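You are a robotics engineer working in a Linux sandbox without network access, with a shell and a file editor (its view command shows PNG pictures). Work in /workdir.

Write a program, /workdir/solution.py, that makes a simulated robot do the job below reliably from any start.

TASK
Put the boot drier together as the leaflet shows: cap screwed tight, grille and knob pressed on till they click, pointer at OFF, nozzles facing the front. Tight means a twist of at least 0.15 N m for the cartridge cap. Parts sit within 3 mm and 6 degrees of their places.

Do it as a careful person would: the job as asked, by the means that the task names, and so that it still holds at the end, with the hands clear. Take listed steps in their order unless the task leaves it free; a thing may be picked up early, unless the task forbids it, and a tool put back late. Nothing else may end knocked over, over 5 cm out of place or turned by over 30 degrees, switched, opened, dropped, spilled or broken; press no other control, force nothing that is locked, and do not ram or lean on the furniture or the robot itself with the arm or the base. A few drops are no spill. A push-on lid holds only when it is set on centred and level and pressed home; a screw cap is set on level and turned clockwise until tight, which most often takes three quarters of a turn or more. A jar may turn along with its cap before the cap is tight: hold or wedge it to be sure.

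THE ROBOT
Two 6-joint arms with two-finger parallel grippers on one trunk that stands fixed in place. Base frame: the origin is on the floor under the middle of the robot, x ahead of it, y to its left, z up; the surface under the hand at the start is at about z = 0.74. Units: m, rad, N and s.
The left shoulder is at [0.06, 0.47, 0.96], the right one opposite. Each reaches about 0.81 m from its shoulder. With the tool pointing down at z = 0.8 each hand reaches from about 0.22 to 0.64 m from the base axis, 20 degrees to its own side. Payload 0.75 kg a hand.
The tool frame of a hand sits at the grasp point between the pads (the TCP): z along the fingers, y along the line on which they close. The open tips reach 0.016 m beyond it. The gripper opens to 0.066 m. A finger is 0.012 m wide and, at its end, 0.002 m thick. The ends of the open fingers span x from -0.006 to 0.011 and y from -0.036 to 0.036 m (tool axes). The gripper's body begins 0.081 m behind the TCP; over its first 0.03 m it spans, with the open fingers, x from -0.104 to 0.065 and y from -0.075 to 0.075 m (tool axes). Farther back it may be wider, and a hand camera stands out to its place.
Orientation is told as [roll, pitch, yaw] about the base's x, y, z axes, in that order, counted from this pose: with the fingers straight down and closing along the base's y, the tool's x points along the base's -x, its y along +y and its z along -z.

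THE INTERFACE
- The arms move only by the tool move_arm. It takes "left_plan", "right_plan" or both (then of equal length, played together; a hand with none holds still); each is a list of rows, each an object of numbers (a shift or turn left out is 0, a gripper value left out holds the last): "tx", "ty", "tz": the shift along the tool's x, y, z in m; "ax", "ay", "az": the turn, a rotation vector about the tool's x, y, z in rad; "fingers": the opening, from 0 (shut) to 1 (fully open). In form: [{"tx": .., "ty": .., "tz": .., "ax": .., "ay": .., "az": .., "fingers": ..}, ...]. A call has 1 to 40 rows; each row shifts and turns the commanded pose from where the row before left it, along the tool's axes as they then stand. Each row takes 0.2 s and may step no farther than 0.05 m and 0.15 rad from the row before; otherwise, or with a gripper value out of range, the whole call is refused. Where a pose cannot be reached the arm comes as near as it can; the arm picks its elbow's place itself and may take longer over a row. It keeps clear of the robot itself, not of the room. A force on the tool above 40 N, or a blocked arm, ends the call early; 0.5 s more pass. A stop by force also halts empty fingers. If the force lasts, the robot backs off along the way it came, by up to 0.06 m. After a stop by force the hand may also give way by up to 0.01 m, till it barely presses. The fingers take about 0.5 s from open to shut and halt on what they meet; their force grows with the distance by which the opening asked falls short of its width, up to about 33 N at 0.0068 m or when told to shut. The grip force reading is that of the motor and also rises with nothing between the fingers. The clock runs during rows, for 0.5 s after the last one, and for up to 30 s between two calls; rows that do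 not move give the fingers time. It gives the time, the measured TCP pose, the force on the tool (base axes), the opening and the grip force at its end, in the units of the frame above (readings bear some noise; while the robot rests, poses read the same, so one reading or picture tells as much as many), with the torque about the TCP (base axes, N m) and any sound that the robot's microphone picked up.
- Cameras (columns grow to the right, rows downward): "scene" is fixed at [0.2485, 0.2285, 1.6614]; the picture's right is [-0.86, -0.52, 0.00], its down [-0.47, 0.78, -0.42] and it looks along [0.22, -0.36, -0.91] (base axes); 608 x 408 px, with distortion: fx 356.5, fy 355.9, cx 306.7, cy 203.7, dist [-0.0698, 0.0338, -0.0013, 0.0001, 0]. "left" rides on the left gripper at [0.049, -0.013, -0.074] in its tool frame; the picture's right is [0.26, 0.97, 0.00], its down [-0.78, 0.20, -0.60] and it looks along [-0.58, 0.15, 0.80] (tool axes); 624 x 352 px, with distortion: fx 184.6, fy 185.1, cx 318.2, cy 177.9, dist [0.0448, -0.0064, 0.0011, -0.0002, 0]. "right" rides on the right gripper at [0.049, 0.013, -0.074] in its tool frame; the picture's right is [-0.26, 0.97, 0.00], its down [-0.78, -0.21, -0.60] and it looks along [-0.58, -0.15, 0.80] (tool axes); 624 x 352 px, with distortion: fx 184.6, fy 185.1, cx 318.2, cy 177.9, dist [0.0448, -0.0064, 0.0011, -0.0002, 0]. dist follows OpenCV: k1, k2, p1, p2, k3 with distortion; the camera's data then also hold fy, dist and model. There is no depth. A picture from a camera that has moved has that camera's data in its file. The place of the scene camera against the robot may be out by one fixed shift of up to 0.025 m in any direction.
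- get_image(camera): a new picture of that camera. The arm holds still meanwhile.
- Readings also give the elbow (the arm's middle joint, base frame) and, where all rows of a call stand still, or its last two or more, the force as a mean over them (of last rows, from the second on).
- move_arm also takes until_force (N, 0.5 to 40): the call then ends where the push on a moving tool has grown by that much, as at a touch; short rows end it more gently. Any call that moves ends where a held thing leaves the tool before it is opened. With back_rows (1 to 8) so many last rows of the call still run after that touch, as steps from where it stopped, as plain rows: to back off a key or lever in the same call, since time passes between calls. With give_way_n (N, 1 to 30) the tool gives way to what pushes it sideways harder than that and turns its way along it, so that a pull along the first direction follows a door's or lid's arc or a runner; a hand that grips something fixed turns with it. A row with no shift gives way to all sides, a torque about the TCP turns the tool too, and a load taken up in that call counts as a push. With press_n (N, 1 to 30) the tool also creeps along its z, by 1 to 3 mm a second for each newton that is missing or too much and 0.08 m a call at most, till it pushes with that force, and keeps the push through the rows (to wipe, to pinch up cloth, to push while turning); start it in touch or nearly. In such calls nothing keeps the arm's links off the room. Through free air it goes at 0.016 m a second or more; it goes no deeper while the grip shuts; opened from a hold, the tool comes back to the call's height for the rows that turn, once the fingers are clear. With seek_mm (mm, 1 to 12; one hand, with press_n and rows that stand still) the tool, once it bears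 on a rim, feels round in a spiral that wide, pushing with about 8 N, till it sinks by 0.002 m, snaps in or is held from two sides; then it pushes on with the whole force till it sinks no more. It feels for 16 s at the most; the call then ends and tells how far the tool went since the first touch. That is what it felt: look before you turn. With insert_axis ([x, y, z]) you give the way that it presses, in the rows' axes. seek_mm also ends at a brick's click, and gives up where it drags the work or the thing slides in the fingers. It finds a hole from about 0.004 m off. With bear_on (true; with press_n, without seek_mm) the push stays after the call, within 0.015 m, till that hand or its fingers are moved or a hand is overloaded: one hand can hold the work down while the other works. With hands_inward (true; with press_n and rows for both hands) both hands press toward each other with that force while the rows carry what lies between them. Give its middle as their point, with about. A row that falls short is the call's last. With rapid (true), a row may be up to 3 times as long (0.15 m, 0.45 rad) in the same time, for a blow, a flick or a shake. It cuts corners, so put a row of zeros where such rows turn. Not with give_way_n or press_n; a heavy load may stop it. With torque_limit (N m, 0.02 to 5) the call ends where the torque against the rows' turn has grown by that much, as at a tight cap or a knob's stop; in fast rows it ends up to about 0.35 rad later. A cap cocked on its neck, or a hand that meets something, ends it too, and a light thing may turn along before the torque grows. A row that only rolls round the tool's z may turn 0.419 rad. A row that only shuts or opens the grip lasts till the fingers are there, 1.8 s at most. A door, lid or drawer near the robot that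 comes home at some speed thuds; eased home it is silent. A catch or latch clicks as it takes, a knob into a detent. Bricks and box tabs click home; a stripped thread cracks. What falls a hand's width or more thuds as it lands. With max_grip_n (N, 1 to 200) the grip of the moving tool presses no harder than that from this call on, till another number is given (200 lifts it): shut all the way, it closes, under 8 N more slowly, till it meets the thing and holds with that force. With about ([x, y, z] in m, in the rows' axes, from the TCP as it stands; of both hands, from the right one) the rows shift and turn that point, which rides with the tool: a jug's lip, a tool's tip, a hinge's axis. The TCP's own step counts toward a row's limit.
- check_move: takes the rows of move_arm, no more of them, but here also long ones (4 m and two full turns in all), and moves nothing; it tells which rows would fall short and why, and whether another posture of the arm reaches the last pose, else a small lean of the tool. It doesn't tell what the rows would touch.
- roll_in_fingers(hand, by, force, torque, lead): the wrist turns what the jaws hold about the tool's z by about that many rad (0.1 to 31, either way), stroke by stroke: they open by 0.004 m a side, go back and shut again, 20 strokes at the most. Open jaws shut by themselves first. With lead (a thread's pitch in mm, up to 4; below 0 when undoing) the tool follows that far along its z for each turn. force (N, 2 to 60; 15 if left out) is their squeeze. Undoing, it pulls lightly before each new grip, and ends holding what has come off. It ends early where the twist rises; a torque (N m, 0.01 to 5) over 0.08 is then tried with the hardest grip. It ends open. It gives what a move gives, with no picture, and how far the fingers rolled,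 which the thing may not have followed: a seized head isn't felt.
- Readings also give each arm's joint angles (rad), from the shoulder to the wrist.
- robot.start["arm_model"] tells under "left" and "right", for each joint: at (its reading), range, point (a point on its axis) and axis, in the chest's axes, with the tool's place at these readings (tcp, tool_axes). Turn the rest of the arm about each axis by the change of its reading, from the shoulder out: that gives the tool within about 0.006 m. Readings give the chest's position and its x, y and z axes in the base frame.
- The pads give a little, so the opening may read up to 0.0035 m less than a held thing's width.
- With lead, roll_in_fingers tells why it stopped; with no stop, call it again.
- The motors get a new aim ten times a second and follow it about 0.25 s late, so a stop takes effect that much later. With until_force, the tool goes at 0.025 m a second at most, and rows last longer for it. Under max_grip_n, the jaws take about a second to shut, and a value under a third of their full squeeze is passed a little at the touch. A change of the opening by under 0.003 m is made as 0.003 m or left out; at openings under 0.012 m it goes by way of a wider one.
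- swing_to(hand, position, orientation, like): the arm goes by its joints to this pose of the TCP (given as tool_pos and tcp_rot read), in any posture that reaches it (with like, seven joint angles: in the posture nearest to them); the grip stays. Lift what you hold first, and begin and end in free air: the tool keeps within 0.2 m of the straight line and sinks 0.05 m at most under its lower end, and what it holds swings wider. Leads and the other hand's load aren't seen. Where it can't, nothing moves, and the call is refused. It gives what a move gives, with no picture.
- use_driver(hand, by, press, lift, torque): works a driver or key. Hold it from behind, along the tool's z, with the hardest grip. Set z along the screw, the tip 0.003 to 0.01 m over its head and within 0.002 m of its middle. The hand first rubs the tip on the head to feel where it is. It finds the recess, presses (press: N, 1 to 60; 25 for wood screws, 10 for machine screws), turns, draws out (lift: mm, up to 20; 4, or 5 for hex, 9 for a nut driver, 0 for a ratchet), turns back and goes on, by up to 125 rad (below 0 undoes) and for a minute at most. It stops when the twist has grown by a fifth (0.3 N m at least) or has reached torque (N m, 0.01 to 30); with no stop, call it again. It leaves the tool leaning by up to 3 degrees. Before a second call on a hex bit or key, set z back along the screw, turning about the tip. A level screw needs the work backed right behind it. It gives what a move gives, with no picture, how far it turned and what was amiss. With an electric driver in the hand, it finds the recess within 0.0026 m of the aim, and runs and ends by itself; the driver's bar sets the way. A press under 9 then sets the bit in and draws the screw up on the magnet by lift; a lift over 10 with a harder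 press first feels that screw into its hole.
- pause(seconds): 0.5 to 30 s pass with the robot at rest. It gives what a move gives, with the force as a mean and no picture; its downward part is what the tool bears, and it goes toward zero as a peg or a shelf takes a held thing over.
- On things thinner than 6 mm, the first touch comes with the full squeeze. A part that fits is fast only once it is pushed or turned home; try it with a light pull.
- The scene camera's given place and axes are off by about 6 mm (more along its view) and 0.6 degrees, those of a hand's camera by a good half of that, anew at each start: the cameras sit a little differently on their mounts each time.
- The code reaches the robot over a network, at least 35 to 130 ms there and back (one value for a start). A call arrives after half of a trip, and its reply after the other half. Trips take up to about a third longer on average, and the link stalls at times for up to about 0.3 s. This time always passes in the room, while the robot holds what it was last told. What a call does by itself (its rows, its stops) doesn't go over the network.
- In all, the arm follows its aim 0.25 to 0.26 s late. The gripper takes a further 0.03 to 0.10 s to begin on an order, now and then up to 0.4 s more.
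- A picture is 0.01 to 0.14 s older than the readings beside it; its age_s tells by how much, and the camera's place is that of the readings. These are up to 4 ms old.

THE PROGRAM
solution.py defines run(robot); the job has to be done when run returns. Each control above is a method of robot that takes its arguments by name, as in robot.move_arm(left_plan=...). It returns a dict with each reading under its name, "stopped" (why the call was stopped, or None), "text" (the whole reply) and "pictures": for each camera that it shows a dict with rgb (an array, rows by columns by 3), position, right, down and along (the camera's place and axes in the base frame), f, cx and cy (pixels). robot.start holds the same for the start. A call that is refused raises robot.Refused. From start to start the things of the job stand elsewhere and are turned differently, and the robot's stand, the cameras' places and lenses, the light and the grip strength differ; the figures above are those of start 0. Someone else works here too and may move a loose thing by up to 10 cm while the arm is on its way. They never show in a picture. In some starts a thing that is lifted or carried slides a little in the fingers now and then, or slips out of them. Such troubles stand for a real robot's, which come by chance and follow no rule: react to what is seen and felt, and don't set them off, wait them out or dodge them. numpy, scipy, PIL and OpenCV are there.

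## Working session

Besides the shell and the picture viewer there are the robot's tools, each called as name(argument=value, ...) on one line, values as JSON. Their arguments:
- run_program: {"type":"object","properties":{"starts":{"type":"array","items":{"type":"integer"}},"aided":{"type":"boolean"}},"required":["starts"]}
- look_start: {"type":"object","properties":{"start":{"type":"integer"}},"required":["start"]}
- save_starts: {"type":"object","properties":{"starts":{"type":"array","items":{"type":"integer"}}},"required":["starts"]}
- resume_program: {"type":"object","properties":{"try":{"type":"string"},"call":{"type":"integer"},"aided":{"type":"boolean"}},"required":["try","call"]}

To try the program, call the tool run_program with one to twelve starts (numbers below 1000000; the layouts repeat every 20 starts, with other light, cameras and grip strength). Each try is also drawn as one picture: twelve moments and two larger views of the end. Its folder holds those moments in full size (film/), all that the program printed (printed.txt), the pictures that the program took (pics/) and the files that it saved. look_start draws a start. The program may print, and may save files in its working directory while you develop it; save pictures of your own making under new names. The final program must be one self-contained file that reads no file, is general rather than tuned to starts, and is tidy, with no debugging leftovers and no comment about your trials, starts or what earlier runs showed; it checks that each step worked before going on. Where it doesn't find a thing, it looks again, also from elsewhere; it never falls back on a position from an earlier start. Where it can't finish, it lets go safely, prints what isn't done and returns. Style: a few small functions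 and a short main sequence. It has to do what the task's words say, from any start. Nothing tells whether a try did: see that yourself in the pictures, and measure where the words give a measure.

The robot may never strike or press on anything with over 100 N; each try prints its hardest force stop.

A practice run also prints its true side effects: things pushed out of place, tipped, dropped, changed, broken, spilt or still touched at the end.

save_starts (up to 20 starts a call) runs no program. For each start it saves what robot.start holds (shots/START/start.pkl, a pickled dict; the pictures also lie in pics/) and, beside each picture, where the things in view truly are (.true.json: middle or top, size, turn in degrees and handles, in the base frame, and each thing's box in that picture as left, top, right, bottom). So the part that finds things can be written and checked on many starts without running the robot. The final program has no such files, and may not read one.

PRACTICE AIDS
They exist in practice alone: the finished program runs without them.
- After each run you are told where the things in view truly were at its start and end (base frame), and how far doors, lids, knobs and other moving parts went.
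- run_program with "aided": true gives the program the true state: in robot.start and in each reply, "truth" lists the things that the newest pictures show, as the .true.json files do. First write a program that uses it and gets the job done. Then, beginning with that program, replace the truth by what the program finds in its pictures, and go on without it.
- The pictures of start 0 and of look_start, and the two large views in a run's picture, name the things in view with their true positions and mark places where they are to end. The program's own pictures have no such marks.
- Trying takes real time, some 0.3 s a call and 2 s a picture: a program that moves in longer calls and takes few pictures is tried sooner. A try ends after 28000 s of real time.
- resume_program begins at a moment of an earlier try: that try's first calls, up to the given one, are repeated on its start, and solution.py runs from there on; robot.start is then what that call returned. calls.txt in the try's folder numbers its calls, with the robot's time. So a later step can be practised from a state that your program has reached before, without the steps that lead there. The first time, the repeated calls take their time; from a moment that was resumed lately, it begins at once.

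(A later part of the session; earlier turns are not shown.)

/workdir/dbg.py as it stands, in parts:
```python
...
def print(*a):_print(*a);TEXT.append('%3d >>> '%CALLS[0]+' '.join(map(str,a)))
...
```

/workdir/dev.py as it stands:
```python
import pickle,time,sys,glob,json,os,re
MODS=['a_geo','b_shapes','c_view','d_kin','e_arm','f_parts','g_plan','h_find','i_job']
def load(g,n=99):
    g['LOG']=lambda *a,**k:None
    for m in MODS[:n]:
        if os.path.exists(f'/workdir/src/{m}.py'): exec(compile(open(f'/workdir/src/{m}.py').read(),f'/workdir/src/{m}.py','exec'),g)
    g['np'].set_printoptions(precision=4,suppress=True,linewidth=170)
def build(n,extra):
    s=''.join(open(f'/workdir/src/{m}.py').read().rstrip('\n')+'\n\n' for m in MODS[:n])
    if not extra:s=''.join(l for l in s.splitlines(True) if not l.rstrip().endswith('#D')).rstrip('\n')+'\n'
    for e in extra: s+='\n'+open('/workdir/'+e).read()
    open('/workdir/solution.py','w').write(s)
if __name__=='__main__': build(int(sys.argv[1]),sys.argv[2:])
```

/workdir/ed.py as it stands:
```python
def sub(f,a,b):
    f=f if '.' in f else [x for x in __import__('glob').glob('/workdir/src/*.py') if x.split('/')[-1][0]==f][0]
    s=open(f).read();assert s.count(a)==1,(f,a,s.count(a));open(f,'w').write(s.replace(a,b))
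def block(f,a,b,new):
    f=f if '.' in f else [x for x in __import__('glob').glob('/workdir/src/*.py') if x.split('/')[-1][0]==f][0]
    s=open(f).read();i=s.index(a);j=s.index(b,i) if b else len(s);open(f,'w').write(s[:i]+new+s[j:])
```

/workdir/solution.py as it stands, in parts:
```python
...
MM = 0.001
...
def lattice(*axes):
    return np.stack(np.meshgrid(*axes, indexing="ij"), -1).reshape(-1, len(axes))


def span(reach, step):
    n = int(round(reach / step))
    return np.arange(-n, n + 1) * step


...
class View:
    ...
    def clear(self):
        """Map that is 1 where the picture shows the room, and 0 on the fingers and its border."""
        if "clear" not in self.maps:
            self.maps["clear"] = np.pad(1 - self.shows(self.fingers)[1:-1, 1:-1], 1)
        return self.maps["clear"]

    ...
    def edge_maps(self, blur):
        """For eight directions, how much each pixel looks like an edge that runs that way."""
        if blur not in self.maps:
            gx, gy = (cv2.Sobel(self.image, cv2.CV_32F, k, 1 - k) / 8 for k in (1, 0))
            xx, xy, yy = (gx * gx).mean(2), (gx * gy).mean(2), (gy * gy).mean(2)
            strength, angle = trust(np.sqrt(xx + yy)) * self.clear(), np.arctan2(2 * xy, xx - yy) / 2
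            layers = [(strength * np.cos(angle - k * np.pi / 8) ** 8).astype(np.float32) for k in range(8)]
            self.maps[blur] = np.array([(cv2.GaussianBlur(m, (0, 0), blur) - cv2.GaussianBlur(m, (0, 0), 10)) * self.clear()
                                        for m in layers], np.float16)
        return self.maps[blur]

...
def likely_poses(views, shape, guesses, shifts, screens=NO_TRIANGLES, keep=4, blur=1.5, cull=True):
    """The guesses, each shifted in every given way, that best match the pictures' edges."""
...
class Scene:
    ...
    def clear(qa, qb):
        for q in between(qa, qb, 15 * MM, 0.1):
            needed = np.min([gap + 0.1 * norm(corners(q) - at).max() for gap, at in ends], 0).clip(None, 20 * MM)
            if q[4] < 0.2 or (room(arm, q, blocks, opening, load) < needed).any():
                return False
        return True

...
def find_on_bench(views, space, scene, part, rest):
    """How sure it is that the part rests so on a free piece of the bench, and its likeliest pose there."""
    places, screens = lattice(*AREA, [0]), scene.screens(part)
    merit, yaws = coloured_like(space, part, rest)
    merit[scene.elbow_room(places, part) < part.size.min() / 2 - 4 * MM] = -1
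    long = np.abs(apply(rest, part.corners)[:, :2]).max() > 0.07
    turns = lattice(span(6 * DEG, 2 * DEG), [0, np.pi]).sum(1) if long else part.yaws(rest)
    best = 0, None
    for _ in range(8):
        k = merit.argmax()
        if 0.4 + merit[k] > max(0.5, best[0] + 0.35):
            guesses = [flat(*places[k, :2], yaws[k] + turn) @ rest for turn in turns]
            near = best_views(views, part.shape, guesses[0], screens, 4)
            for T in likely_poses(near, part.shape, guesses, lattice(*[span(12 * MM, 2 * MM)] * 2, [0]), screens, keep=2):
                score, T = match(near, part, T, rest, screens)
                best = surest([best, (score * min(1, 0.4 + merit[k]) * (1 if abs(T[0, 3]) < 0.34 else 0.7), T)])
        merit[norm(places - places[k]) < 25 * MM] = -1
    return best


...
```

```bash
cd /workdir && cat > e35.py <<'EOF'
from ed import *
sub('c','''            self.maps[blur] = np.array([(cv2.GaussianBlur(m, (0, 0), blur) - cv2.GaussianBlur(m, (0, 0), 10)) * self.clear()
                                        for m in layers], np.float16)
''','''            layers = [cv2.GaussianBlur(m, (0, 0), blur) - cv2.GaussianBlur(m, (0, 0), 10) for m in layers]
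            self.maps[blur] = (layers * self.clear()).astype(np.float16)
''')
sub('h','''    best = 0, None
    for _ in range(8):
''','''    best, shifts = (0, None), lattice(*[span(12 * MM, 2 * MM)] * 2, [0])
    for _ in range(8):
''')
sub('h','''likely_poses(near, part.shape, guesses, lattice(*[span(12 * MM, 2 * MM)] * 2, [0]), screens, keep=2):''','''likely_poses(near, part.shape, guesses, shifts, screens, keep=2):''')
EOF
python3 e35.py && python3 dev.py 9 && awk 'length>120' solution.py; python3 t65.py; python3 -c "
import numpy as np
l=[np.ones((3,4),np.float32)]*8; c=np.ones((3,4),np.float32)
print((l*c).shape,(l*c).dtype)"; python3 dev.py 9 dbg.py; ls runs | tail -5; df -h /workdir | tail -1; du -sh runs
```

```text
unused run
route 31 lines
tour 27 lines
coloured_like unused {'layer'}
undefined set()
(8, 3, 4) float32
033_start193
033_start194
033_start195
033_start196
033_start197
/dev/vda        252G   12G   71G  14% /
9.5G	runs
```

run_program(starts=[200,201,202,203,204,205,206,207,208,209])

```text
start 200: the program ran to its end; ended at 805 s after 438 calls; force stops 0; side effects: none; picture: runs/034_start200/film.png
truly, at the start (base frame, m): boot drier base middle [0.446, -0.02, 0.775], turned -89.0 degrees; pleated air filter middle [0.321, 0.188, 0.75], turned -82.0 degrees; scent cartridge middle [0.594, 0.187, 0.765], turned -43.0 degrees; drip catcher middle [0.43, -0.224, 0.749], turned -165.0 degrees; air duct middle [0.399, 0.251, 0.819], turned -130.0 degrees; shoe nozzle middle [0.507, 0.172, 0.774], turned -148.0 degrees; air duct middle [0.556, -0.335, 0.819], turned -178.0 degrees; shoe nozzle middle [0.519, -0.211, 0.774], turned -92.0 degrees; duct brace middle [0.587, -0.105, 0.747], turned -94.0 degrees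; filter grille middle [0.418, 0.17, 0.747], turned -90.0 degrees; cartridge cap middle [0.578, 0.133, 0.753], turned -90.0 degrees; timer knob middle [0.338, -0.263, 0.75], turned -142.0 degrees; green lace strap middle [0.345, 0.337, 0.757], turned -90.0 degrees; suede brush middle [0.418, -0.415, 0.749], turned -90.0 degrees; white lace strap middle [0.385, 0.337, 0.757], turned -90.0 degrees; spare laces middle [0.495, -0.415, 0.748], turned -90.0 degrees
truly, at the end (base frame, m): boot drier base middle [0.447, -0.02, 0.775], turned -89.0 degrees; pleated air filter middle [0.487, -0.02, 0.799], turned 90.0 degrees; drip catcher middle [0.407, -0.02, 0.802], turned -89.0 degrees; air duct middle [0.486, 0.06, 0.853], turned 91.0 degrees; shoe nozzle middle [0.484, 0.06, 0.947], turned -89.0 degrees; air duct middle [0.488, -0.099, 0.853], turned 90.0 degrees; shoe nozzle middle [0.486, -0.099, 0.947], turned -90.0 degrees; duct brace middle [0.488, -0.019, 0.906], turned -89.0 degrees; filter grille middle [0.487, -0.02, 0.808], turned 90.0 degrees; cartridge cap middle [0.406, 0.076, 0.814], turned 0.0 degrees; timer knob middle [0.404, -0.118, 0.811], turned -90.0 degrees; tongue of the washed left trainer middle [0.462, 0.452, 0.828], turned to -0.0 degrees (shut 0.0, open 50.0); red polish tin middle [0.335, -0.415, 0.748], turned -90.0 degrees; green lace strap middle [0.345, 0.337, 0.757], turned -90.0 degrees; white lace strap middle [0.385, 0.337, 0.757], turned -90.0 degrees; brown box left front ear middle [0.36, -0.517, 0.741], turned to -0.0 degrees (shut 90.0, open 0.0)
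truly, parts that move: tongue of the washed left trainer turns from 0 (shut) to 50 (open) degrees: -0 at the start, -0 to -0 on the way, -0 at the end; brown box left front ear turns from 90 (shut) to 0 (open) degrees: -0 at the start, -0 to -0 on the way, -0 at the end; brown box left back ear turns from 90 (shut) to 0 (open) degrees: 0 at the start, 0 to 0 on the way, 0 at the end
calls 435 real 875 s cpu 106 MB 311
The boot drier is put together.

start 201: the program ran to its end; ended at 823 s after 409 calls; force stops 1, the hardest at 40 N; side effects: none; picture: runs/034_start201/film.png
truly, at the start (base frame, m): boot drier base middle [0.37, 0.054, 0.775], turned -89.0 degrees; pleated air filter middle [0.234, 0.344, 0.75], turned 92.0 degrees; scent cartridge middle [0.544, 0.34, 0.765], turned -81.0 degrees; drip catcher middle [0.331, -0.175, 0.749], turned 108.0 degrees; air duct middle [0.337, 0.347, 0.819], turned -177.0 degrees; shoe nozzle middle [0.394, 0.246, 0.774], turned 135.0 degrees; air duct middle [0.508, -0.201, 0.819], turned -139.0 degrees; shoe nozzle middle [0.414, -0.163, 0.774], turned -84.0 degrees; duct brace middle [0.237, 0.164, 0.747], turned -87.0 degrees; filter grille middle [0.309, 0.254, 0.747], turned -76.0 degrees; cartridge cap middle [0.446, 0.335, 0.753], turned 159.0 degrees; timer knob middle [0.219, -0.152, 0.75], turned -174.0 degrees; leaflet middle [0.59, 0.089, 0.88], turned -85.0 degrees; blue lace strap middle [0.365, 0.437, 0.757], turned -90.0 degrees; yellow lace strap middle [0.405, 0.437, 0.757], turned -90.0 degrees; red lace strap middle [0.325, 0.437, 0.757], turned -90.0 degrees
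truly, at the end (base frame, m): boot drier base middle [0.369, 0.054, 0.775], turned -89.0 degrees; pleated air filter middle [0.41, 0.055, 0.799], turned -89.0 degrees; drip catcher middle [0.33, 0.054, 0.802], turned -89.0 degrees; air duct middle [0.407, 0.136, 0.853], turned 91.0 degrees; shoe nozzle middle [0.404, 0.135, 0.947], turned -89.0 degrees; air duct middle [0.411, -0.025, 0.853], turned -90.0 degrees; shoe nozzle middle [0.408, -0.024, 0.947], turned -90.0 degrees; duct brace middle [0.409, 0.056, 0.906], turned 91.0 degrees; filter grille middle [0.409, 0.055, 0.808], turned 91.0 degrees; cartridge cap middle [0.328, 0.151, 0.814], turned 151.0 degrees; timer knob middle [0.327, -0.043, 0.811], turned -89.0 degrees; tongue of the washed left trainer middle [0.362, 0.552, 0.828], turned to -0.0 degrees (shut 0.0, open 50.0); green lace strap middle [0.245, 0.437, 0.757], turned -90.0 degrees; white lace strap middle [0.285, 0.437, 0.757], turned -90.0 degrees; red lace strap middle [0.325, 0.437, 0.757], turned -90.0 degrees; brown box left front ear middle [0.26, -0.417, 0.741], turned to -0.0 degrees (shut 90.0, open 0.0)
truly, parts that move: tongue of the washed left trainer turns from 0 (shut) to 50 (open) degrees: -0 at the start, -0 to -0 on the way, -0 at the end; brown box left front ear turns from 90 (shut) to 0 (open) degrees: -0 at the start, -0 to -0 on the way, -0 at the end; brown box left side turns from 90 (shut) to 0 (open) degrees: 0 at the start, 0 to 0 on the way, 0 at the end; brown box left back ear turns from 90 (shut) to 0 (open) degrees: 0 at the start, 0 to 0 on the way, 0 at the end; brown box left lid wing turns from 90 (shut) to 0 (open) degrees: 0 at the start, 0 to 0 on the way, 0 at the end; brown box wall top turns from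 90 (shut) to 0 (open) degrees: -0 at the start, -0 to -0 on the way, -0 at the end; brown box front wall turns from 90 (shut) to 0 (open) degrees: -0 at the start, -0 to -0 on the way, -0 at the end
calls 406 real 898 s cpu 89 MB 308
The boot drier is put together.

start 202: the program ran to its end; ended at 949 s after 472 calls; force stops 0; side effects: none; picture: runs/034_start202/film.png
truly, at the start (base frame, m): boot drier base middle [0.362, -0.018, 0.775], turned -90.0 degrees; pleated air filter middle [0.501, 0.029, 0.75], turned -121.0 degrees; scent cartridge middle [0.489, 0.247, 0.765], turned 166.0 degrees; drip catcher middle [0.318, -0.225, 0.749], turned -92.0 degrees; air duct middle [0.509, 0.148, 0.819], turned -87.0 degrees; shoe nozzle middle [0.428, 0.176, 0.774], turned -116.0 degrees; air duct middle [0.478, -0.326, 0.819], turned 53.0 degrees; shoe nozzle middle [0.394, -0.248, 0.774], turned -75.0 degrees; duct brace middle [0.235, 0.035, 0.747], turned -93.0 degrees; filter grille middle [0.325, 0.205, 0.747], turned -99.0 degrees; cartridge cap middle [0.4, 0.243, 0.753], turned -90.0 degrees; timer knob middle [0.203, -0.23, 0.75], turned 74.0 degrees; spare laces middle [0.395, -0.415, 0.748], turned -90.0 degrees; suede eraser middle [0.472, -0.415, 0.748], turned -90.0 degrees; leaflet middle [0.634, -0.035, 0.88], turned -90.0 degrees; suede brush middle [0.318, -0.415, 0.749], turned -90.0 degrees
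truly, at the end (base frame, m): boot drier base middle [0.363, -0.019, 0.775], turned -90.0 degrees; pleated air filter middle [0.403, -0.019, 0.799], turned -90.0 degrees; drip catcher middle [0.322, -0.019, 0.802], turned 90.0 degrees; air duct middle [0.403, 0.06, 0.853], turned -90.0 degrees; shoe nozzle middle [0.401, 0.06, 0.947], turned -90.0 degrees; air duct middle [0.403, -0.099, 0.853], turned 90.0 degrees; shoe nozzle middle [0.4, -0.099, 0.947], turned -90.0 degrees; duct brace middle [0.403, -0.019, 0.906], turned -90.0 degrees; filter grille middle [0.403, -0.019, 0.808], turned 91.0 degrees; cartridge cap middle [0.323, 0.078, 0.814], turned -57.0 degrees; timer knob middle [0.318, -0.116, 0.811], turned -92.0 degrees; tongue of the washed left trainer middle [0.362, 0.452, 0.828], turned to -0.0 degrees (shut 0.0, open 50.0); green lace strap middle [0.245, 0.337, 0.757], turned -90.0 degrees; red polish tin middle [0.235, -0.415, 0.748], turned -90.0 degrees; white lace strap middle [0.285, 0.337, 0.757], turned -90.0 degrees; washed left trainer middle [0.36, 0.454, 0.801], turned 90.0 degrees
truly, parts that move: tongue of the washed left trainer turns from 0 (shut) to 50 (open) degrees: -0 at the start, -0 to -0 on the way, -0 at the end; brown box left front ear turns from 90 (shut) to 0 (open) degrees: -0 at the start, -0 to -0 on the way, -0 at the end; brown box left back ear turns from 90 (shut) to 0 (open) degrees: 0 at the start, 0 to 0 on the way, 0 at the end
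Trying again: the knob doesn't click
Trying again: the knob doesn't click
calls 469 real 1046 s cpu 109 MB 306
The boot drier is put together.

start 203: the program ran to its end; ended at 693 s after 364 calls; force stops 0; side effects: none; picture: runs/034_start203/film.png
truly, at the start (base frame, m): boot drier base middle [0.428, 0.002, 0.775], turned -90.0 degrees; pleated air filter middle [0.259, 0.228, 0.75], turned -76.0 degrees; scent cartridge middle [0.258, 0.311, 0.765], turned 112.0 degrees; drip catcher middle [0.367, -0.223, 0.749], turned -84.0 degrees; air duct middle [0.561, 0.059, 0.819], turned 94.0 degrees; shoe nozzle middle [0.513, 0.197, 0.774], turned -104.0 degrees; air duct middle [0.553, -0.045, 0.819], turned 15.0 degrees; shoe nozzle middle [0.448, -0.201, 0.774], turned 70.0 degrees; duct brace middle [0.293, 0.028, 0.747], turned -96.0 degrees; filter grille middle [0.357, 0.196, 0.747], turned -103.0 degrees; cartridge cap middle [0.393, 0.279, 0.753], turned -100.0 degrees; timer knob middle [0.267, -0.201, 0.75], turned -153.0 degrees; suede brush middle [0.368, -0.365, 0.749], turned -90.0 degrees; red polish tin middle [0.285, -0.365, 0.748], turned -90.0 degrees; spare laces middle [0.445, -0.365, 0.748], turned -90.0 degrees; suede eraser middle [0.522, -0.365, 0.748], turned -90.0 degrees
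truly, at the end (base frame, m): boot drier base middle [0.427, 0.003, 0.775], turned -90.0 degrees; pleated air filter middle [0.467, 0.002, 0.799], turned 90.0 degrees; drip catcher middle [0.388, 0.003, 0.802], turned -90.0 degrees; air duct middle [0.468, 0.083, 0.853], turned 90.0 degrees; shoe nozzle middle [0.464, 0.083, 0.947], turned -90.0 degrees; air duct middle [0.467, -0.077, 0.853], turned 90.0 degrees; shoe nozzle middle [0.464, -0.077, 0.947], turned -91.0 degrees; duct brace middle [0.467, 0.003, 0.906], turned -90.0 degrees; filter grille middle [0.467, 0.003, 0.808], turned 90.0 degrees; cartridge cap middle [0.387, 0.1, 0.814], turned -67.0 degrees; timer knob middle [0.383, -0.094, 0.811], turned -91.0 degrees; tongue of the washed left trainer middle [0.412, 0.502, 0.828], turned to -0.0 degrees (shut 0.0, open 50.0); green lace strap middle [0.295, 0.387, 0.757], turned -90.0 degrees; white lace strap middle [0.335, 0.387, 0.757], turned -90.0 degrees; red polish tin middle [0.285, -0.365, 0.748], turned -90.0 degrees; red lace strap middle [0.375, 0.387, 0.757], turned -90.0 degrees
truly, parts that move: tongue of the washed left trainer turns from 0 (shut) to 50 (open) degrees: -0 at the start, -0 to -0 on the way, -0 at the end; brown box left front ear turns from 90 (shut) to 0 (open) degrees: -0 at the start, -0 to -0 on the way, -0 at the end; brown box left back ear turns from 90 (shut) to 0 (open) degrees: 0 at the start, 0 to 0 on the way, 0 at the end; brown box left side turns from 90 (shut) to 0 (open) degrees: 0 at the start, 0 to 0 on the way, 0 at the end
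calls 361 real 752 s cpu 87 MB 311
The boot drier is put together.

start 204: the program ran to its end; ended at 790 s after 391 calls; force stops 0; side effects: none; picture: runs/034_start204/film.png
truly, at the start (base frame, m): boot drier base middle [0.415, 0.015, 0.775], turned -90.0 degrees; pleated air filter middle [0.552, 0.066, 0.75], turned 164.0 degrees; scent cartridge middle [0.289, 0.215, 0.765], turned -141.0 degrees; drip catcher middle [0.37, -0.237, 0.749], turned -71.0 degrees; air duct middle [0.55, 0.242, 0.819], turned -83.0 degrees; shoe nozzle middle [0.473, 0.215, 0.774], turned 166.0 degrees; air duct middle [0.518, -0.25, 0.819], turned 171.0 degrees; shoe nozzle middle [0.525, -0.167, 0.774], turned 148.0 degrees; duct brace middle [0.264, 0.034, 0.747], turned -86.0 degrees; filter grille middle [0.37, 0.253, 0.747], turned -100.0 degrees; cartridge cap middle [0.458, 0.295, 0.753], turned -92.0 degrees; timer knob middle [0.269, -0.192, 0.75], turned -173.0 degrees; leaflet middle [0.684, 0.015, 0.88], turned -90.0 degrees; white lace strap middle [0.335, 0.387, 0.757], turned -90.0 degrees; red lace strap middle [0.375, 0.387, 0.757], turned -90.0 degrees; green lace strap middle [0.295, 0.387, 0.757], turned -90.0 degrees
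truly, at the end (base frame, m): boot drier base middle [0.415, 0.015, 0.775], turned -90.0 degrees; pleated air filter middle [0.455, 0.015, 0.799], turned 90.0 degrees; drip catcher middle [0.375, 0.016, 0.802], turned 90.0 degrees; air duct middle [0.455, 0.095, 0.853], turned -90.0 degrees; shoe nozzle middle [0.452, 0.095, 0.947], turned -90.0 degrees; air duct middle [0.455, -0.065, 0.853], turned -90.0 degrees; shoe nozzle middle [0.453, -0.064, 0.947], turned -90.0 degrees; duct brace middle [0.455, 0.015, 0.906], turned 90.0 degrees; filter grille middle [0.455, 0.015, 0.808], turned 90.0 degrees; cartridge cap middle [0.375, 0.112, 0.814], turned 108.0 degrees; timer knob middle [0.371, -0.082, 0.811], turned -88.0 degrees; tongue of the washed left trainer middle [0.412, 0.502, 0.828], turned to -0.0 degrees (shut 0.0, open 50.0); green lace strap middle [0.295, 0.387, 0.757], turned -90.0 degrees; white lace strap middle [0.335, 0.387, 0.757], turned -90.0 degrees; red polish tin middle [0.285, -0.365, 0.748], turned -90.0 degrees; red lace strap middle [0.375, 0.387, 0.757], turned -90.0 degrees
truly, parts that move: tongue of the washed left trainer turns from 0 (shut) to 50 (open) degrees: -0 at the start, -0 to -0 on the way, -0 at the end; brown box left front ear turns from 90 (shut) to 0 (open) degrees: -0 at the start, -0 to -0 on the way, -0 at the end; brown box left side turns from 90 (shut) to 0 (open) degrees: 0 at the start, 0 to 0 on the way, 0 at the end; brown box left back ear turns from 90 (shut) to 0 (open) degrees: 0 at the start, 0 to 0 on the way, 0 at the end; brown box left lid wing turns from 90 (shut) to 0 (open) degrees: 0 at the start, 0 to 0 on the way, 0 at the end; brown box inner wall turns from 90 (shut) to 0 (open) degrees: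 0 at the start, 0 to 0 on the way, 0 at the end
Trying again: the brace is no longer where it was
calls 388 real 831 s cpu 91 MB 311
The boot drier is put together.

start 205: the program ran to its end; ended at 726 s after 388 calls; force stops 0; side effects: none; picture: runs/034_start205/film.png
truly, at the start (base frame, m): boot drier base middle [0.412, -0.001, 0.775], turned -87.0 degrees; pleated air filter middle [0.295, 0.224, 0.75], turned -82.0 degrees; scent cartridge middle [0.228, 0.195, 0.765], turned 17.0 degrees; drip catcher middle [0.364, -0.233, 0.749], turned -90.0 degrees; air duct middle [0.557, -0.121, 0.819], turned -175.0 degrees; shoe nozzle middle [0.45, 0.216, 0.774], turned -85.0 degrees; air duct middle [0.547, 0.106, 0.819], turned 97.0 degrees; shoe nozzle middle [0.443, -0.196, 0.774], turned -67.0 degrees; duct brace middle [0.277, 0.041, 0.747], turned -94.0 degrees; filter grille middle [0.375, 0.231, 0.747], turned -83.0 degrees; cartridge cap middle [0.465, 0.29, 0.753], turned -81.0 degrees; timer knob middle [0.292, -0.21, 0.75], turned -157.0 degrees; red lace strap middle [0.375, 0.387, 0.757], turned -90.0 degrees; white lace strap middle [0.335, 0.387, 0.757], turned -90.0 degrees; blue lace strap middle [0.415, 0.387, 0.757], turned -90.0 degrees; green lace strap middle [0.295, 0.387, 0.757], turned -90.0 degrees
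truly, at the end (base frame, m): boot drier base middle [0.412, -0.001, 0.775], turned -87.0 degrees; pleated air filter middle [0.452, 0.001, 0.799], turned 93.0 degrees; drip catcher middle [0.372, -0.002, 0.802], turned -87.0 degrees; air duct middle [0.456, -0.078, 0.853], turned -88.0 degrees; shoe nozzle middle [0.445, 0.081, 0.947], turned -87.0 degrees; air duct middle [0.447, 0.082, 0.853], turned 93.0 degrees; shoe nozzle middle [0.452, -0.078, 0.947], turned -88.0 degrees; duct brace middle [0.452, 0.002, 0.906], turned 93.0 degrees; filter grille middle [0.452, 0.001, 0.808], turned -87.0 degrees; cartridge cap middle [0.367, 0.094, 0.814], turned -77.0 degrees; timer knob middle [0.373, -0.1, 0.811], turned -89.0 degrees; tongue of the washed left trainer middle [0.411, 0.502, 0.828], turned to -0.0 degrees (shut 0.0, open 50.0); green lace strap middle [0.295, 0.387, 0.757], turned -90.0 degrees; white lace strap middle [0.335, 0.387, 0.757], turned -90.0 degrees; red polish tin middle [0.285, -0.365, 0.748], turned -90.0 degrees; brown box left front ear middle [0.311, -0.467, 0.741], turned to -0.0 degrees (shut 90.0, open 0.0)
truly, parts that move: tongue of the washed left trainer turns from 0 (shut) to 50 (open) degrees: -0 at the start, -0 to -0 on the way, -0 at the end; brown box left back ear turns from 90 (shut) to 0 (open) degrees: 0 at the start, 0 to 0 on the way, 0 at the end; brown box left front ear turns from 90 (shut) to 0 (open) degrees: -0 at the start, -0 to -0 on the way, -0 at the end; brown box left side turns from 90 (shut) to 0 (open) degrees: 0 at the start, 0 to 0 on the way, 0 at the end
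Trying again: the knob doesn't sit right for pressing
calls 385 real 820 s cpu 78 MB 308
The boot drier is put together.

start 206: the program ran to its end; ended at 728 s after 385 calls; force stops 0; side effects: none; picture: runs/034_start206/film.png
truly, at the start (base frame, m): boot drier base middle [0.368, 0.021, 0.775], turned -88.0 degrees; pleated air filter middle [0.214, 0.171, 0.75], turned -77.0 degrees; scent cartridge middle [0.504, 0.062, 0.765], turned 41.0 degrees; drip catcher middle [0.339, -0.225, 0.749], turned -89.0 degrees; air duct middle [0.303, 0.299, 0.819], turned 75.0 degrees; shoe nozzle middle [0.466, 0.21, 0.774], turned 174.0 degrees; air duct middle [0.507, -0.099, 0.819], turned 77.0 degrees; shoe nozzle middle [0.425, -0.199, 0.774], turned 53.0 degrees; duct brace middle [0.214, -0.007, 0.747], turned -95.0 degrees; filter grille middle [0.325, 0.211, 0.747], turned -175.0 degrees; cartridge cap middle [0.379, 0.289, 0.753], turned 11.0 degrees; timer knob middle [0.264, -0.157, 0.75], turned 84.0 degrees; suede brush middle [0.318, -0.365, 0.749], turned -90.0 degrees; spare laces middle [0.395, -0.365, 0.748], turned -90.0 degrees; red polish tin middle [0.235, -0.365, 0.748], turned -90.0 degrees; blue lace strap middle [0.365, 0.387, 0.757], turned -90.0 degrees
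truly, at the end (base frame, m): boot drier base middle [0.368, 0.021, 0.775], turned -88.0 degrees; pleated air filter middle [0.407, 0.023, 0.799], turned 92.0 degrees; drip catcher middle [0.328, 0.019, 0.802], turned -88.0 degrees; air duct middle [0.404, 0.102, 0.853], turned -87.0 degrees; shoe nozzle middle [0.402, 0.102, 0.947], turned -87.0 degrees; air duct middle [0.411, -0.058, 0.853], turned 92.0 degrees; shoe nozzle middle [0.409, -0.058, 0.947], turned -88.0 degrees; duct brace middle [0.408, 0.022, 0.906], turned 92.0 degrees; filter grille middle [0.407, 0.023, 0.808], turned -88.0 degrees; cartridge cap middle [0.323, 0.116, 0.814], turned 4.0 degrees; timer knob middle [0.328, -0.078, 0.811], turned -87.0 degrees; tongue of the washed left trainer middle [0.362, 0.502, 0.828], turned to -0.0 degrees (shut 0.0, open 50.0); green lace strap middle [0.245, 0.387, 0.757], turned -90.0 degrees; white lace strap middle [0.285, 0.387, 0.757], turned -90.0 degrees; red lace strap middle [0.325, 0.387, 0.757], turned -90.0 degrees; red polish tin middle [0.235, -0.365, 0.748], turned -90.0 degrees
truly, parts that move: tongue of the washed left trainer turns from 0 (shut) to 50 (open) degrees: -0 at the start, -0 to -0 on the way, -0 at the end; brown box left back ear turns from 90 (shut) to 0 (open) degrees: 0 at the start, 0 to 0 on the way, 0 at the end
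calls 382 real 802 s cpu 84 MB 308
The boot drier is put together.

start 207: the program ran to its end; ended at 861 s after 435 calls; force stops 1, the hardest at 46 N; side effects: none; picture: runs/034_start207/film.png
truly, at the start (base frame, m): boot drier base middle [0.464, -0.069, 0.775], turned -91.0 degrees; pleated air filter middle [0.32, 0.122, 0.75], turned -87.0 degrees; scent cartridge middle [0.558, 0.134, 0.765], turned 87.0 degrees; drip catcher middle [0.408, -0.304, 0.749], turned -97.0 degrees; air duct middle [0.601, 0.04, 0.819], turned 72.0 degrees; shoe nozzle middle [0.497, 0.113, 0.774], turned -111.0 degrees; air duct middle [0.589, -0.344, 0.819], turned 115.0 degrees; shoe nozzle middle [0.497, -0.312, 0.774], turned -56.0 degrees; duct brace middle [0.313, -0.115, 0.747], turned -82.0 degrees; filter grille middle [0.405, 0.137, 0.747], turned -106.0 degrees; cartridge cap middle [0.488, 0.188, 0.753], turned -77.0 degrees; timer knob middle [0.324, -0.289, 0.75], turned -137.0 degrees; suede brush middle [0.418, -0.465, 0.749], turned -90.0 degrees; spare laces middle [0.495, -0.465, 0.748], turned -90.0 degrees; red polish tin middle [0.335, -0.465, 0.748], turned -90.0 degrees; suede eraser middle [0.572, -0.465, 0.748], turned -90.0 degrees
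truly, at the end (base frame, m): boot drier base middle [0.466, -0.067, 0.775], turned -91.0 degrees; pleated air filter middle [0.506, -0.068, 0.799], turned -90.0 degrees; drip catcher middle [0.426, -0.067, 0.802], turned -91.0 degrees; air duct middle [0.507, 0.012, 0.853], turned 89.0 degrees; shoe nozzle middle [0.504, 0.013, 0.947], turned -91.0 degrees; air duct middle [0.505, -0.148, 0.853], turned -90.0 degrees; shoe nozzle middle [0.503, -0.148, 0.947], turned -90.0 degrees; duct brace middle [0.506, -0.068, 0.906], turned 89.0 degrees; filter grille middle [0.506, -0.068, 0.808], turned -89.0 degrees; cartridge cap middle [0.427, 0.03, 0.814], turned -56.0 degrees; timer knob middle [0.421, -0.164, 0.811], turned -92.0 degrees; tongue of the washed left trainer middle [0.462, 0.402, 0.828], turned to -0.0 degrees (shut 0.0, open 50.0); red polish tin middle [0.335, -0.465, 0.748], turned -90.0 degrees; green lace strap middle [0.345, 0.287, 0.757], turned -90.0 degrees; suede brush middle [0.418, -0.465, 0.749], turned -90.0 degrees; white lace strap middle [0.385, 0.287, 0.757], turned -90.0 degrees
truly, parts that move: tongue of the washed left trainer turns from 0 (shut) to 50 (open) degrees: -0 at the start, -0 to -0 on the way, -0 at the end; brown box left side turns from 90 (shut) to 0 (open) degrees: 0 at the start, 0 to 0 on the way, 0 at the end; brown box left front ear turns from 90 (shut) to 0 (open) degrees: -0 at the start, -0 to -0 on the way, -0 at the end; brown box left back ear turns from 90 (shut) to 0 (open) degrees: 0 at the start, 0 to 0 on the way, 0 at the end; brown box left lid wing turns from 90 (shut) to 0 (open) degrees: 0 at the start, 0 to 0 on the way, 0 at the end
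calls 432 real 950 s cpu 100 MB 308
The boot drier is put together.

start 208: the program ran to its end; ended at 764 s after 396 calls; force stops 0; side effects: none; picture: runs/034_start208/film.png
truly, at the start (base frame, m): boot drier base middle [0.365, -0.035, 0.775], turned -90.0 degrees; pleated air filter middle [0.209, 0.204, 0.75], turned -101.0 degrees; scent cartridge middle [0.545, 0.235, 0.765], turned 107.0 degrees; drip catcher middle [0.322, -0.239, 0.749], turned 130.0 degrees; air duct middle [0.503, -0.08, 0.819], turned 164.0 degrees; shoe nozzle middle [0.466, 0.153, 0.774], turned 92.0 degrees; air duct middle [0.495, -0.206, 0.819], turned -166.0 degrees; shoe nozzle middle [0.421, -0.256, 0.774], turned -22.0 degrees; duct brace middle [0.206, -0.059, 0.747], turned -91.0 degrees; filter grille middle [0.325, 0.194, 0.747], turned -90.0 degrees; cartridge cap middle [0.409, 0.235, 0.753], turned -76.0 degrees; timer knob middle [0.203, -0.258, 0.75], turned -133.0 degrees; suede eraser middle [0.472, -0.415, 0.748], turned -90.0 degrees; spare laces middle [0.395, -0.415, 0.748], turned -90.0 degrees; suede brush middle [0.318, -0.415, 0.749], turned -90.0 degrees; brown box left back ear middle [0.433, -0.517, 0.741], turned to 0.0 degrees (shut 90.0, open 0.0)
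truly, at the end (base frame, m): boot drier base middle [0.365, -0.034, 0.775], turned -90.0 degrees; pleated air filter middle [0.405, -0.035, 0.799], turned 90.0 degrees; drip catcher middle [0.325, -0.034, 0.802], turned 90.0 degrees; air duct middle [0.405, 0.046, 0.853], turned -90.0 degrees; shoe nozzle middle [0.402, 0.045, 0.947], turned -89.0 degrees; air duct middle [0.406, -0.114, 0.853], turned -90.0 degrees; shoe nozzle middle [0.403, -0.114, 0.947], turned -90.0 degrees; duct brace middle [0.405, -0.035, 0.906], turned 90.0 degrees; filter grille middle [0.405, -0.034, 0.808], turned 90.0 degrees; cartridge cap middle [0.325, 0.063, 0.814], turned -72.0 degrees; timer knob middle [0.321, -0.131, 0.811], turned -91.0 degrees; tongue of the washed left trainer middle [0.362, 0.452, 0.828], turned to -0.0 degrees (shut 0.0, open 50.0); green lace strap middle [0.245, 0.337, 0.757], turned -90.0 degrees; white lace strap middle [0.285, 0.337, 0.757], turned -90.0 degrees; red polish tin middle [0.235, -0.415, 0.748], turned -90.0 degrees; red lace strap middle [0.325, 0.337, 0.757], turned -90.0 degrees
truly, parts that move: brown box left back ear turns from 90 (shut) to 0 (open) degrees: 0 at the start, 0 to 0 on the way, 0 at the end; tongue of the washed left trainer turns from 0 (shut) to 50 (open) degrees: -0 at the start, -0 to -0 on the way, -0 at the end; brown box left front ear turns from 90 (shut) to 0 (open) degrees: -0 at the start, -0 to -0 on the way, -0 at the end
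Trying again: the shoe nozzle is no longer where it was
calls 393 real 823 s cpu 80 MB 308
The boot drier is put together.

start 209: the program ran to its end; ended at 776 s after 411 calls; force stops 0; side effects: none; picture: runs/034_start209/film.png
truly, at the start (base frame, m): boot drier base middle [0.462, 0.07, 0.775], turned -91.0 degrees; pleated air filter middle [0.336, 0.29, 0.75], turned -90.0 degrees; scent cartridge middle [0.588, 0.16, 0.765], turned -48.0 degrees; drip catcher middle [0.4, -0.22, 0.749], turned -16.0 degrees; air duct middle [0.596, 0.028, 0.819], turned 120.0 degrees; shoe nozzle middle [0.511, 0.272, 0.774], turned -130.0 degrees; air duct middle [0.562, -0.243, 0.819], turned -3.0 degrees; shoe nozzle middle [0.516, -0.115, 0.774], turned -51.0 degrees; duct brace middle [0.326, 0.04, 0.747], turned -84.0 degrees; filter grille middle [0.404, 0.279, 0.747], turned -96.0 degrees; cartridge cap middle [0.5, 0.343, 0.753], turned -90.0 degrees; timer knob middle [0.431, -0.127, 0.75], turned -43.0 degrees; red polish tin middle [0.335, -0.315, 0.748], turned -90.0 degrees; suede brush middle [0.418, -0.315, 0.749], turned -90.0 degrees; spare laces middle [0.495, -0.315, 0.748], turned -90.0 degrees; brown box left front ear middle [0.36, -0.417, 0.741], turned to -0.0 degrees (shut 90.0, open 0.0)
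truly, at the end (base frame, m): boot drier base middle [0.463, 0.071, 0.775], turned -91.0 degrees; pleated air filter middle [0.503, 0.069, 0.799], turned 89.0 degrees; drip catcher middle [0.423, 0.072, 0.802], turned 89.0 degrees; air duct middle [0.504, 0.15, 0.853], turned 89.0 degrees; shoe nozzle middle [0.502, 0.15, 0.947], turned -91.0 degrees; air duct middle [0.501, -0.01, 0.853], turned -91.0 degrees; shoe nozzle middle [0.499, -0.009, 0.947], turned -91.0 degrees; duct brace middle [0.503, 0.07, 0.906], turned -91.0 degrees; filter grille middle [0.503, 0.07, 0.808], turned 89.0 degrees; cartridge cap middle [0.425, 0.168, 0.814], turned -70.0 degrees; timer knob middle [0.417, -0.025, 0.811], turned -89.0 degrees; green lace strap middle [0.345, 0.437, 0.757], turned -90.0 degrees; tongue of the washed left trainer middle [0.462, 0.552, 0.828], turned to -0.0 degrees (shut 0.0, open 50.0); white lace strap middle [0.385, 0.437, 0.757], turned -90.0 degrees; brown box left front ear middle [0.36, -0.417, 0.741], turned to -0.0 degrees (shut 90.0, open 0.0); red polish tin middle [0.335, -0.315, 0.748], turned -90.0 degrees
truly, parts that move: brown box left front ear turns from 90 (shut) to 0 (open) degrees: -0 at the start, -0 to -0 on the way, -0 at the end; tongue of the washed left trainer turns from 0 (shut) to 50 (open) degrees: -0 at the start, -0 to -0 on the way, -0 at the end; brown box inner wall turns from 90 (shut) to 0 (open) degrees: 0 at the start, 0 to 0 on the way, 0 at the end; brown box left back ear turns from 90 (shut) to 0 (open) degrees: 0 at the start, 0 to 0 on the way, 0 at the end
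Trying again: the knob doesn't sit right for pressing
calls 408 real 829 s cpu 93 MB 311
The boot drier is put together.
```

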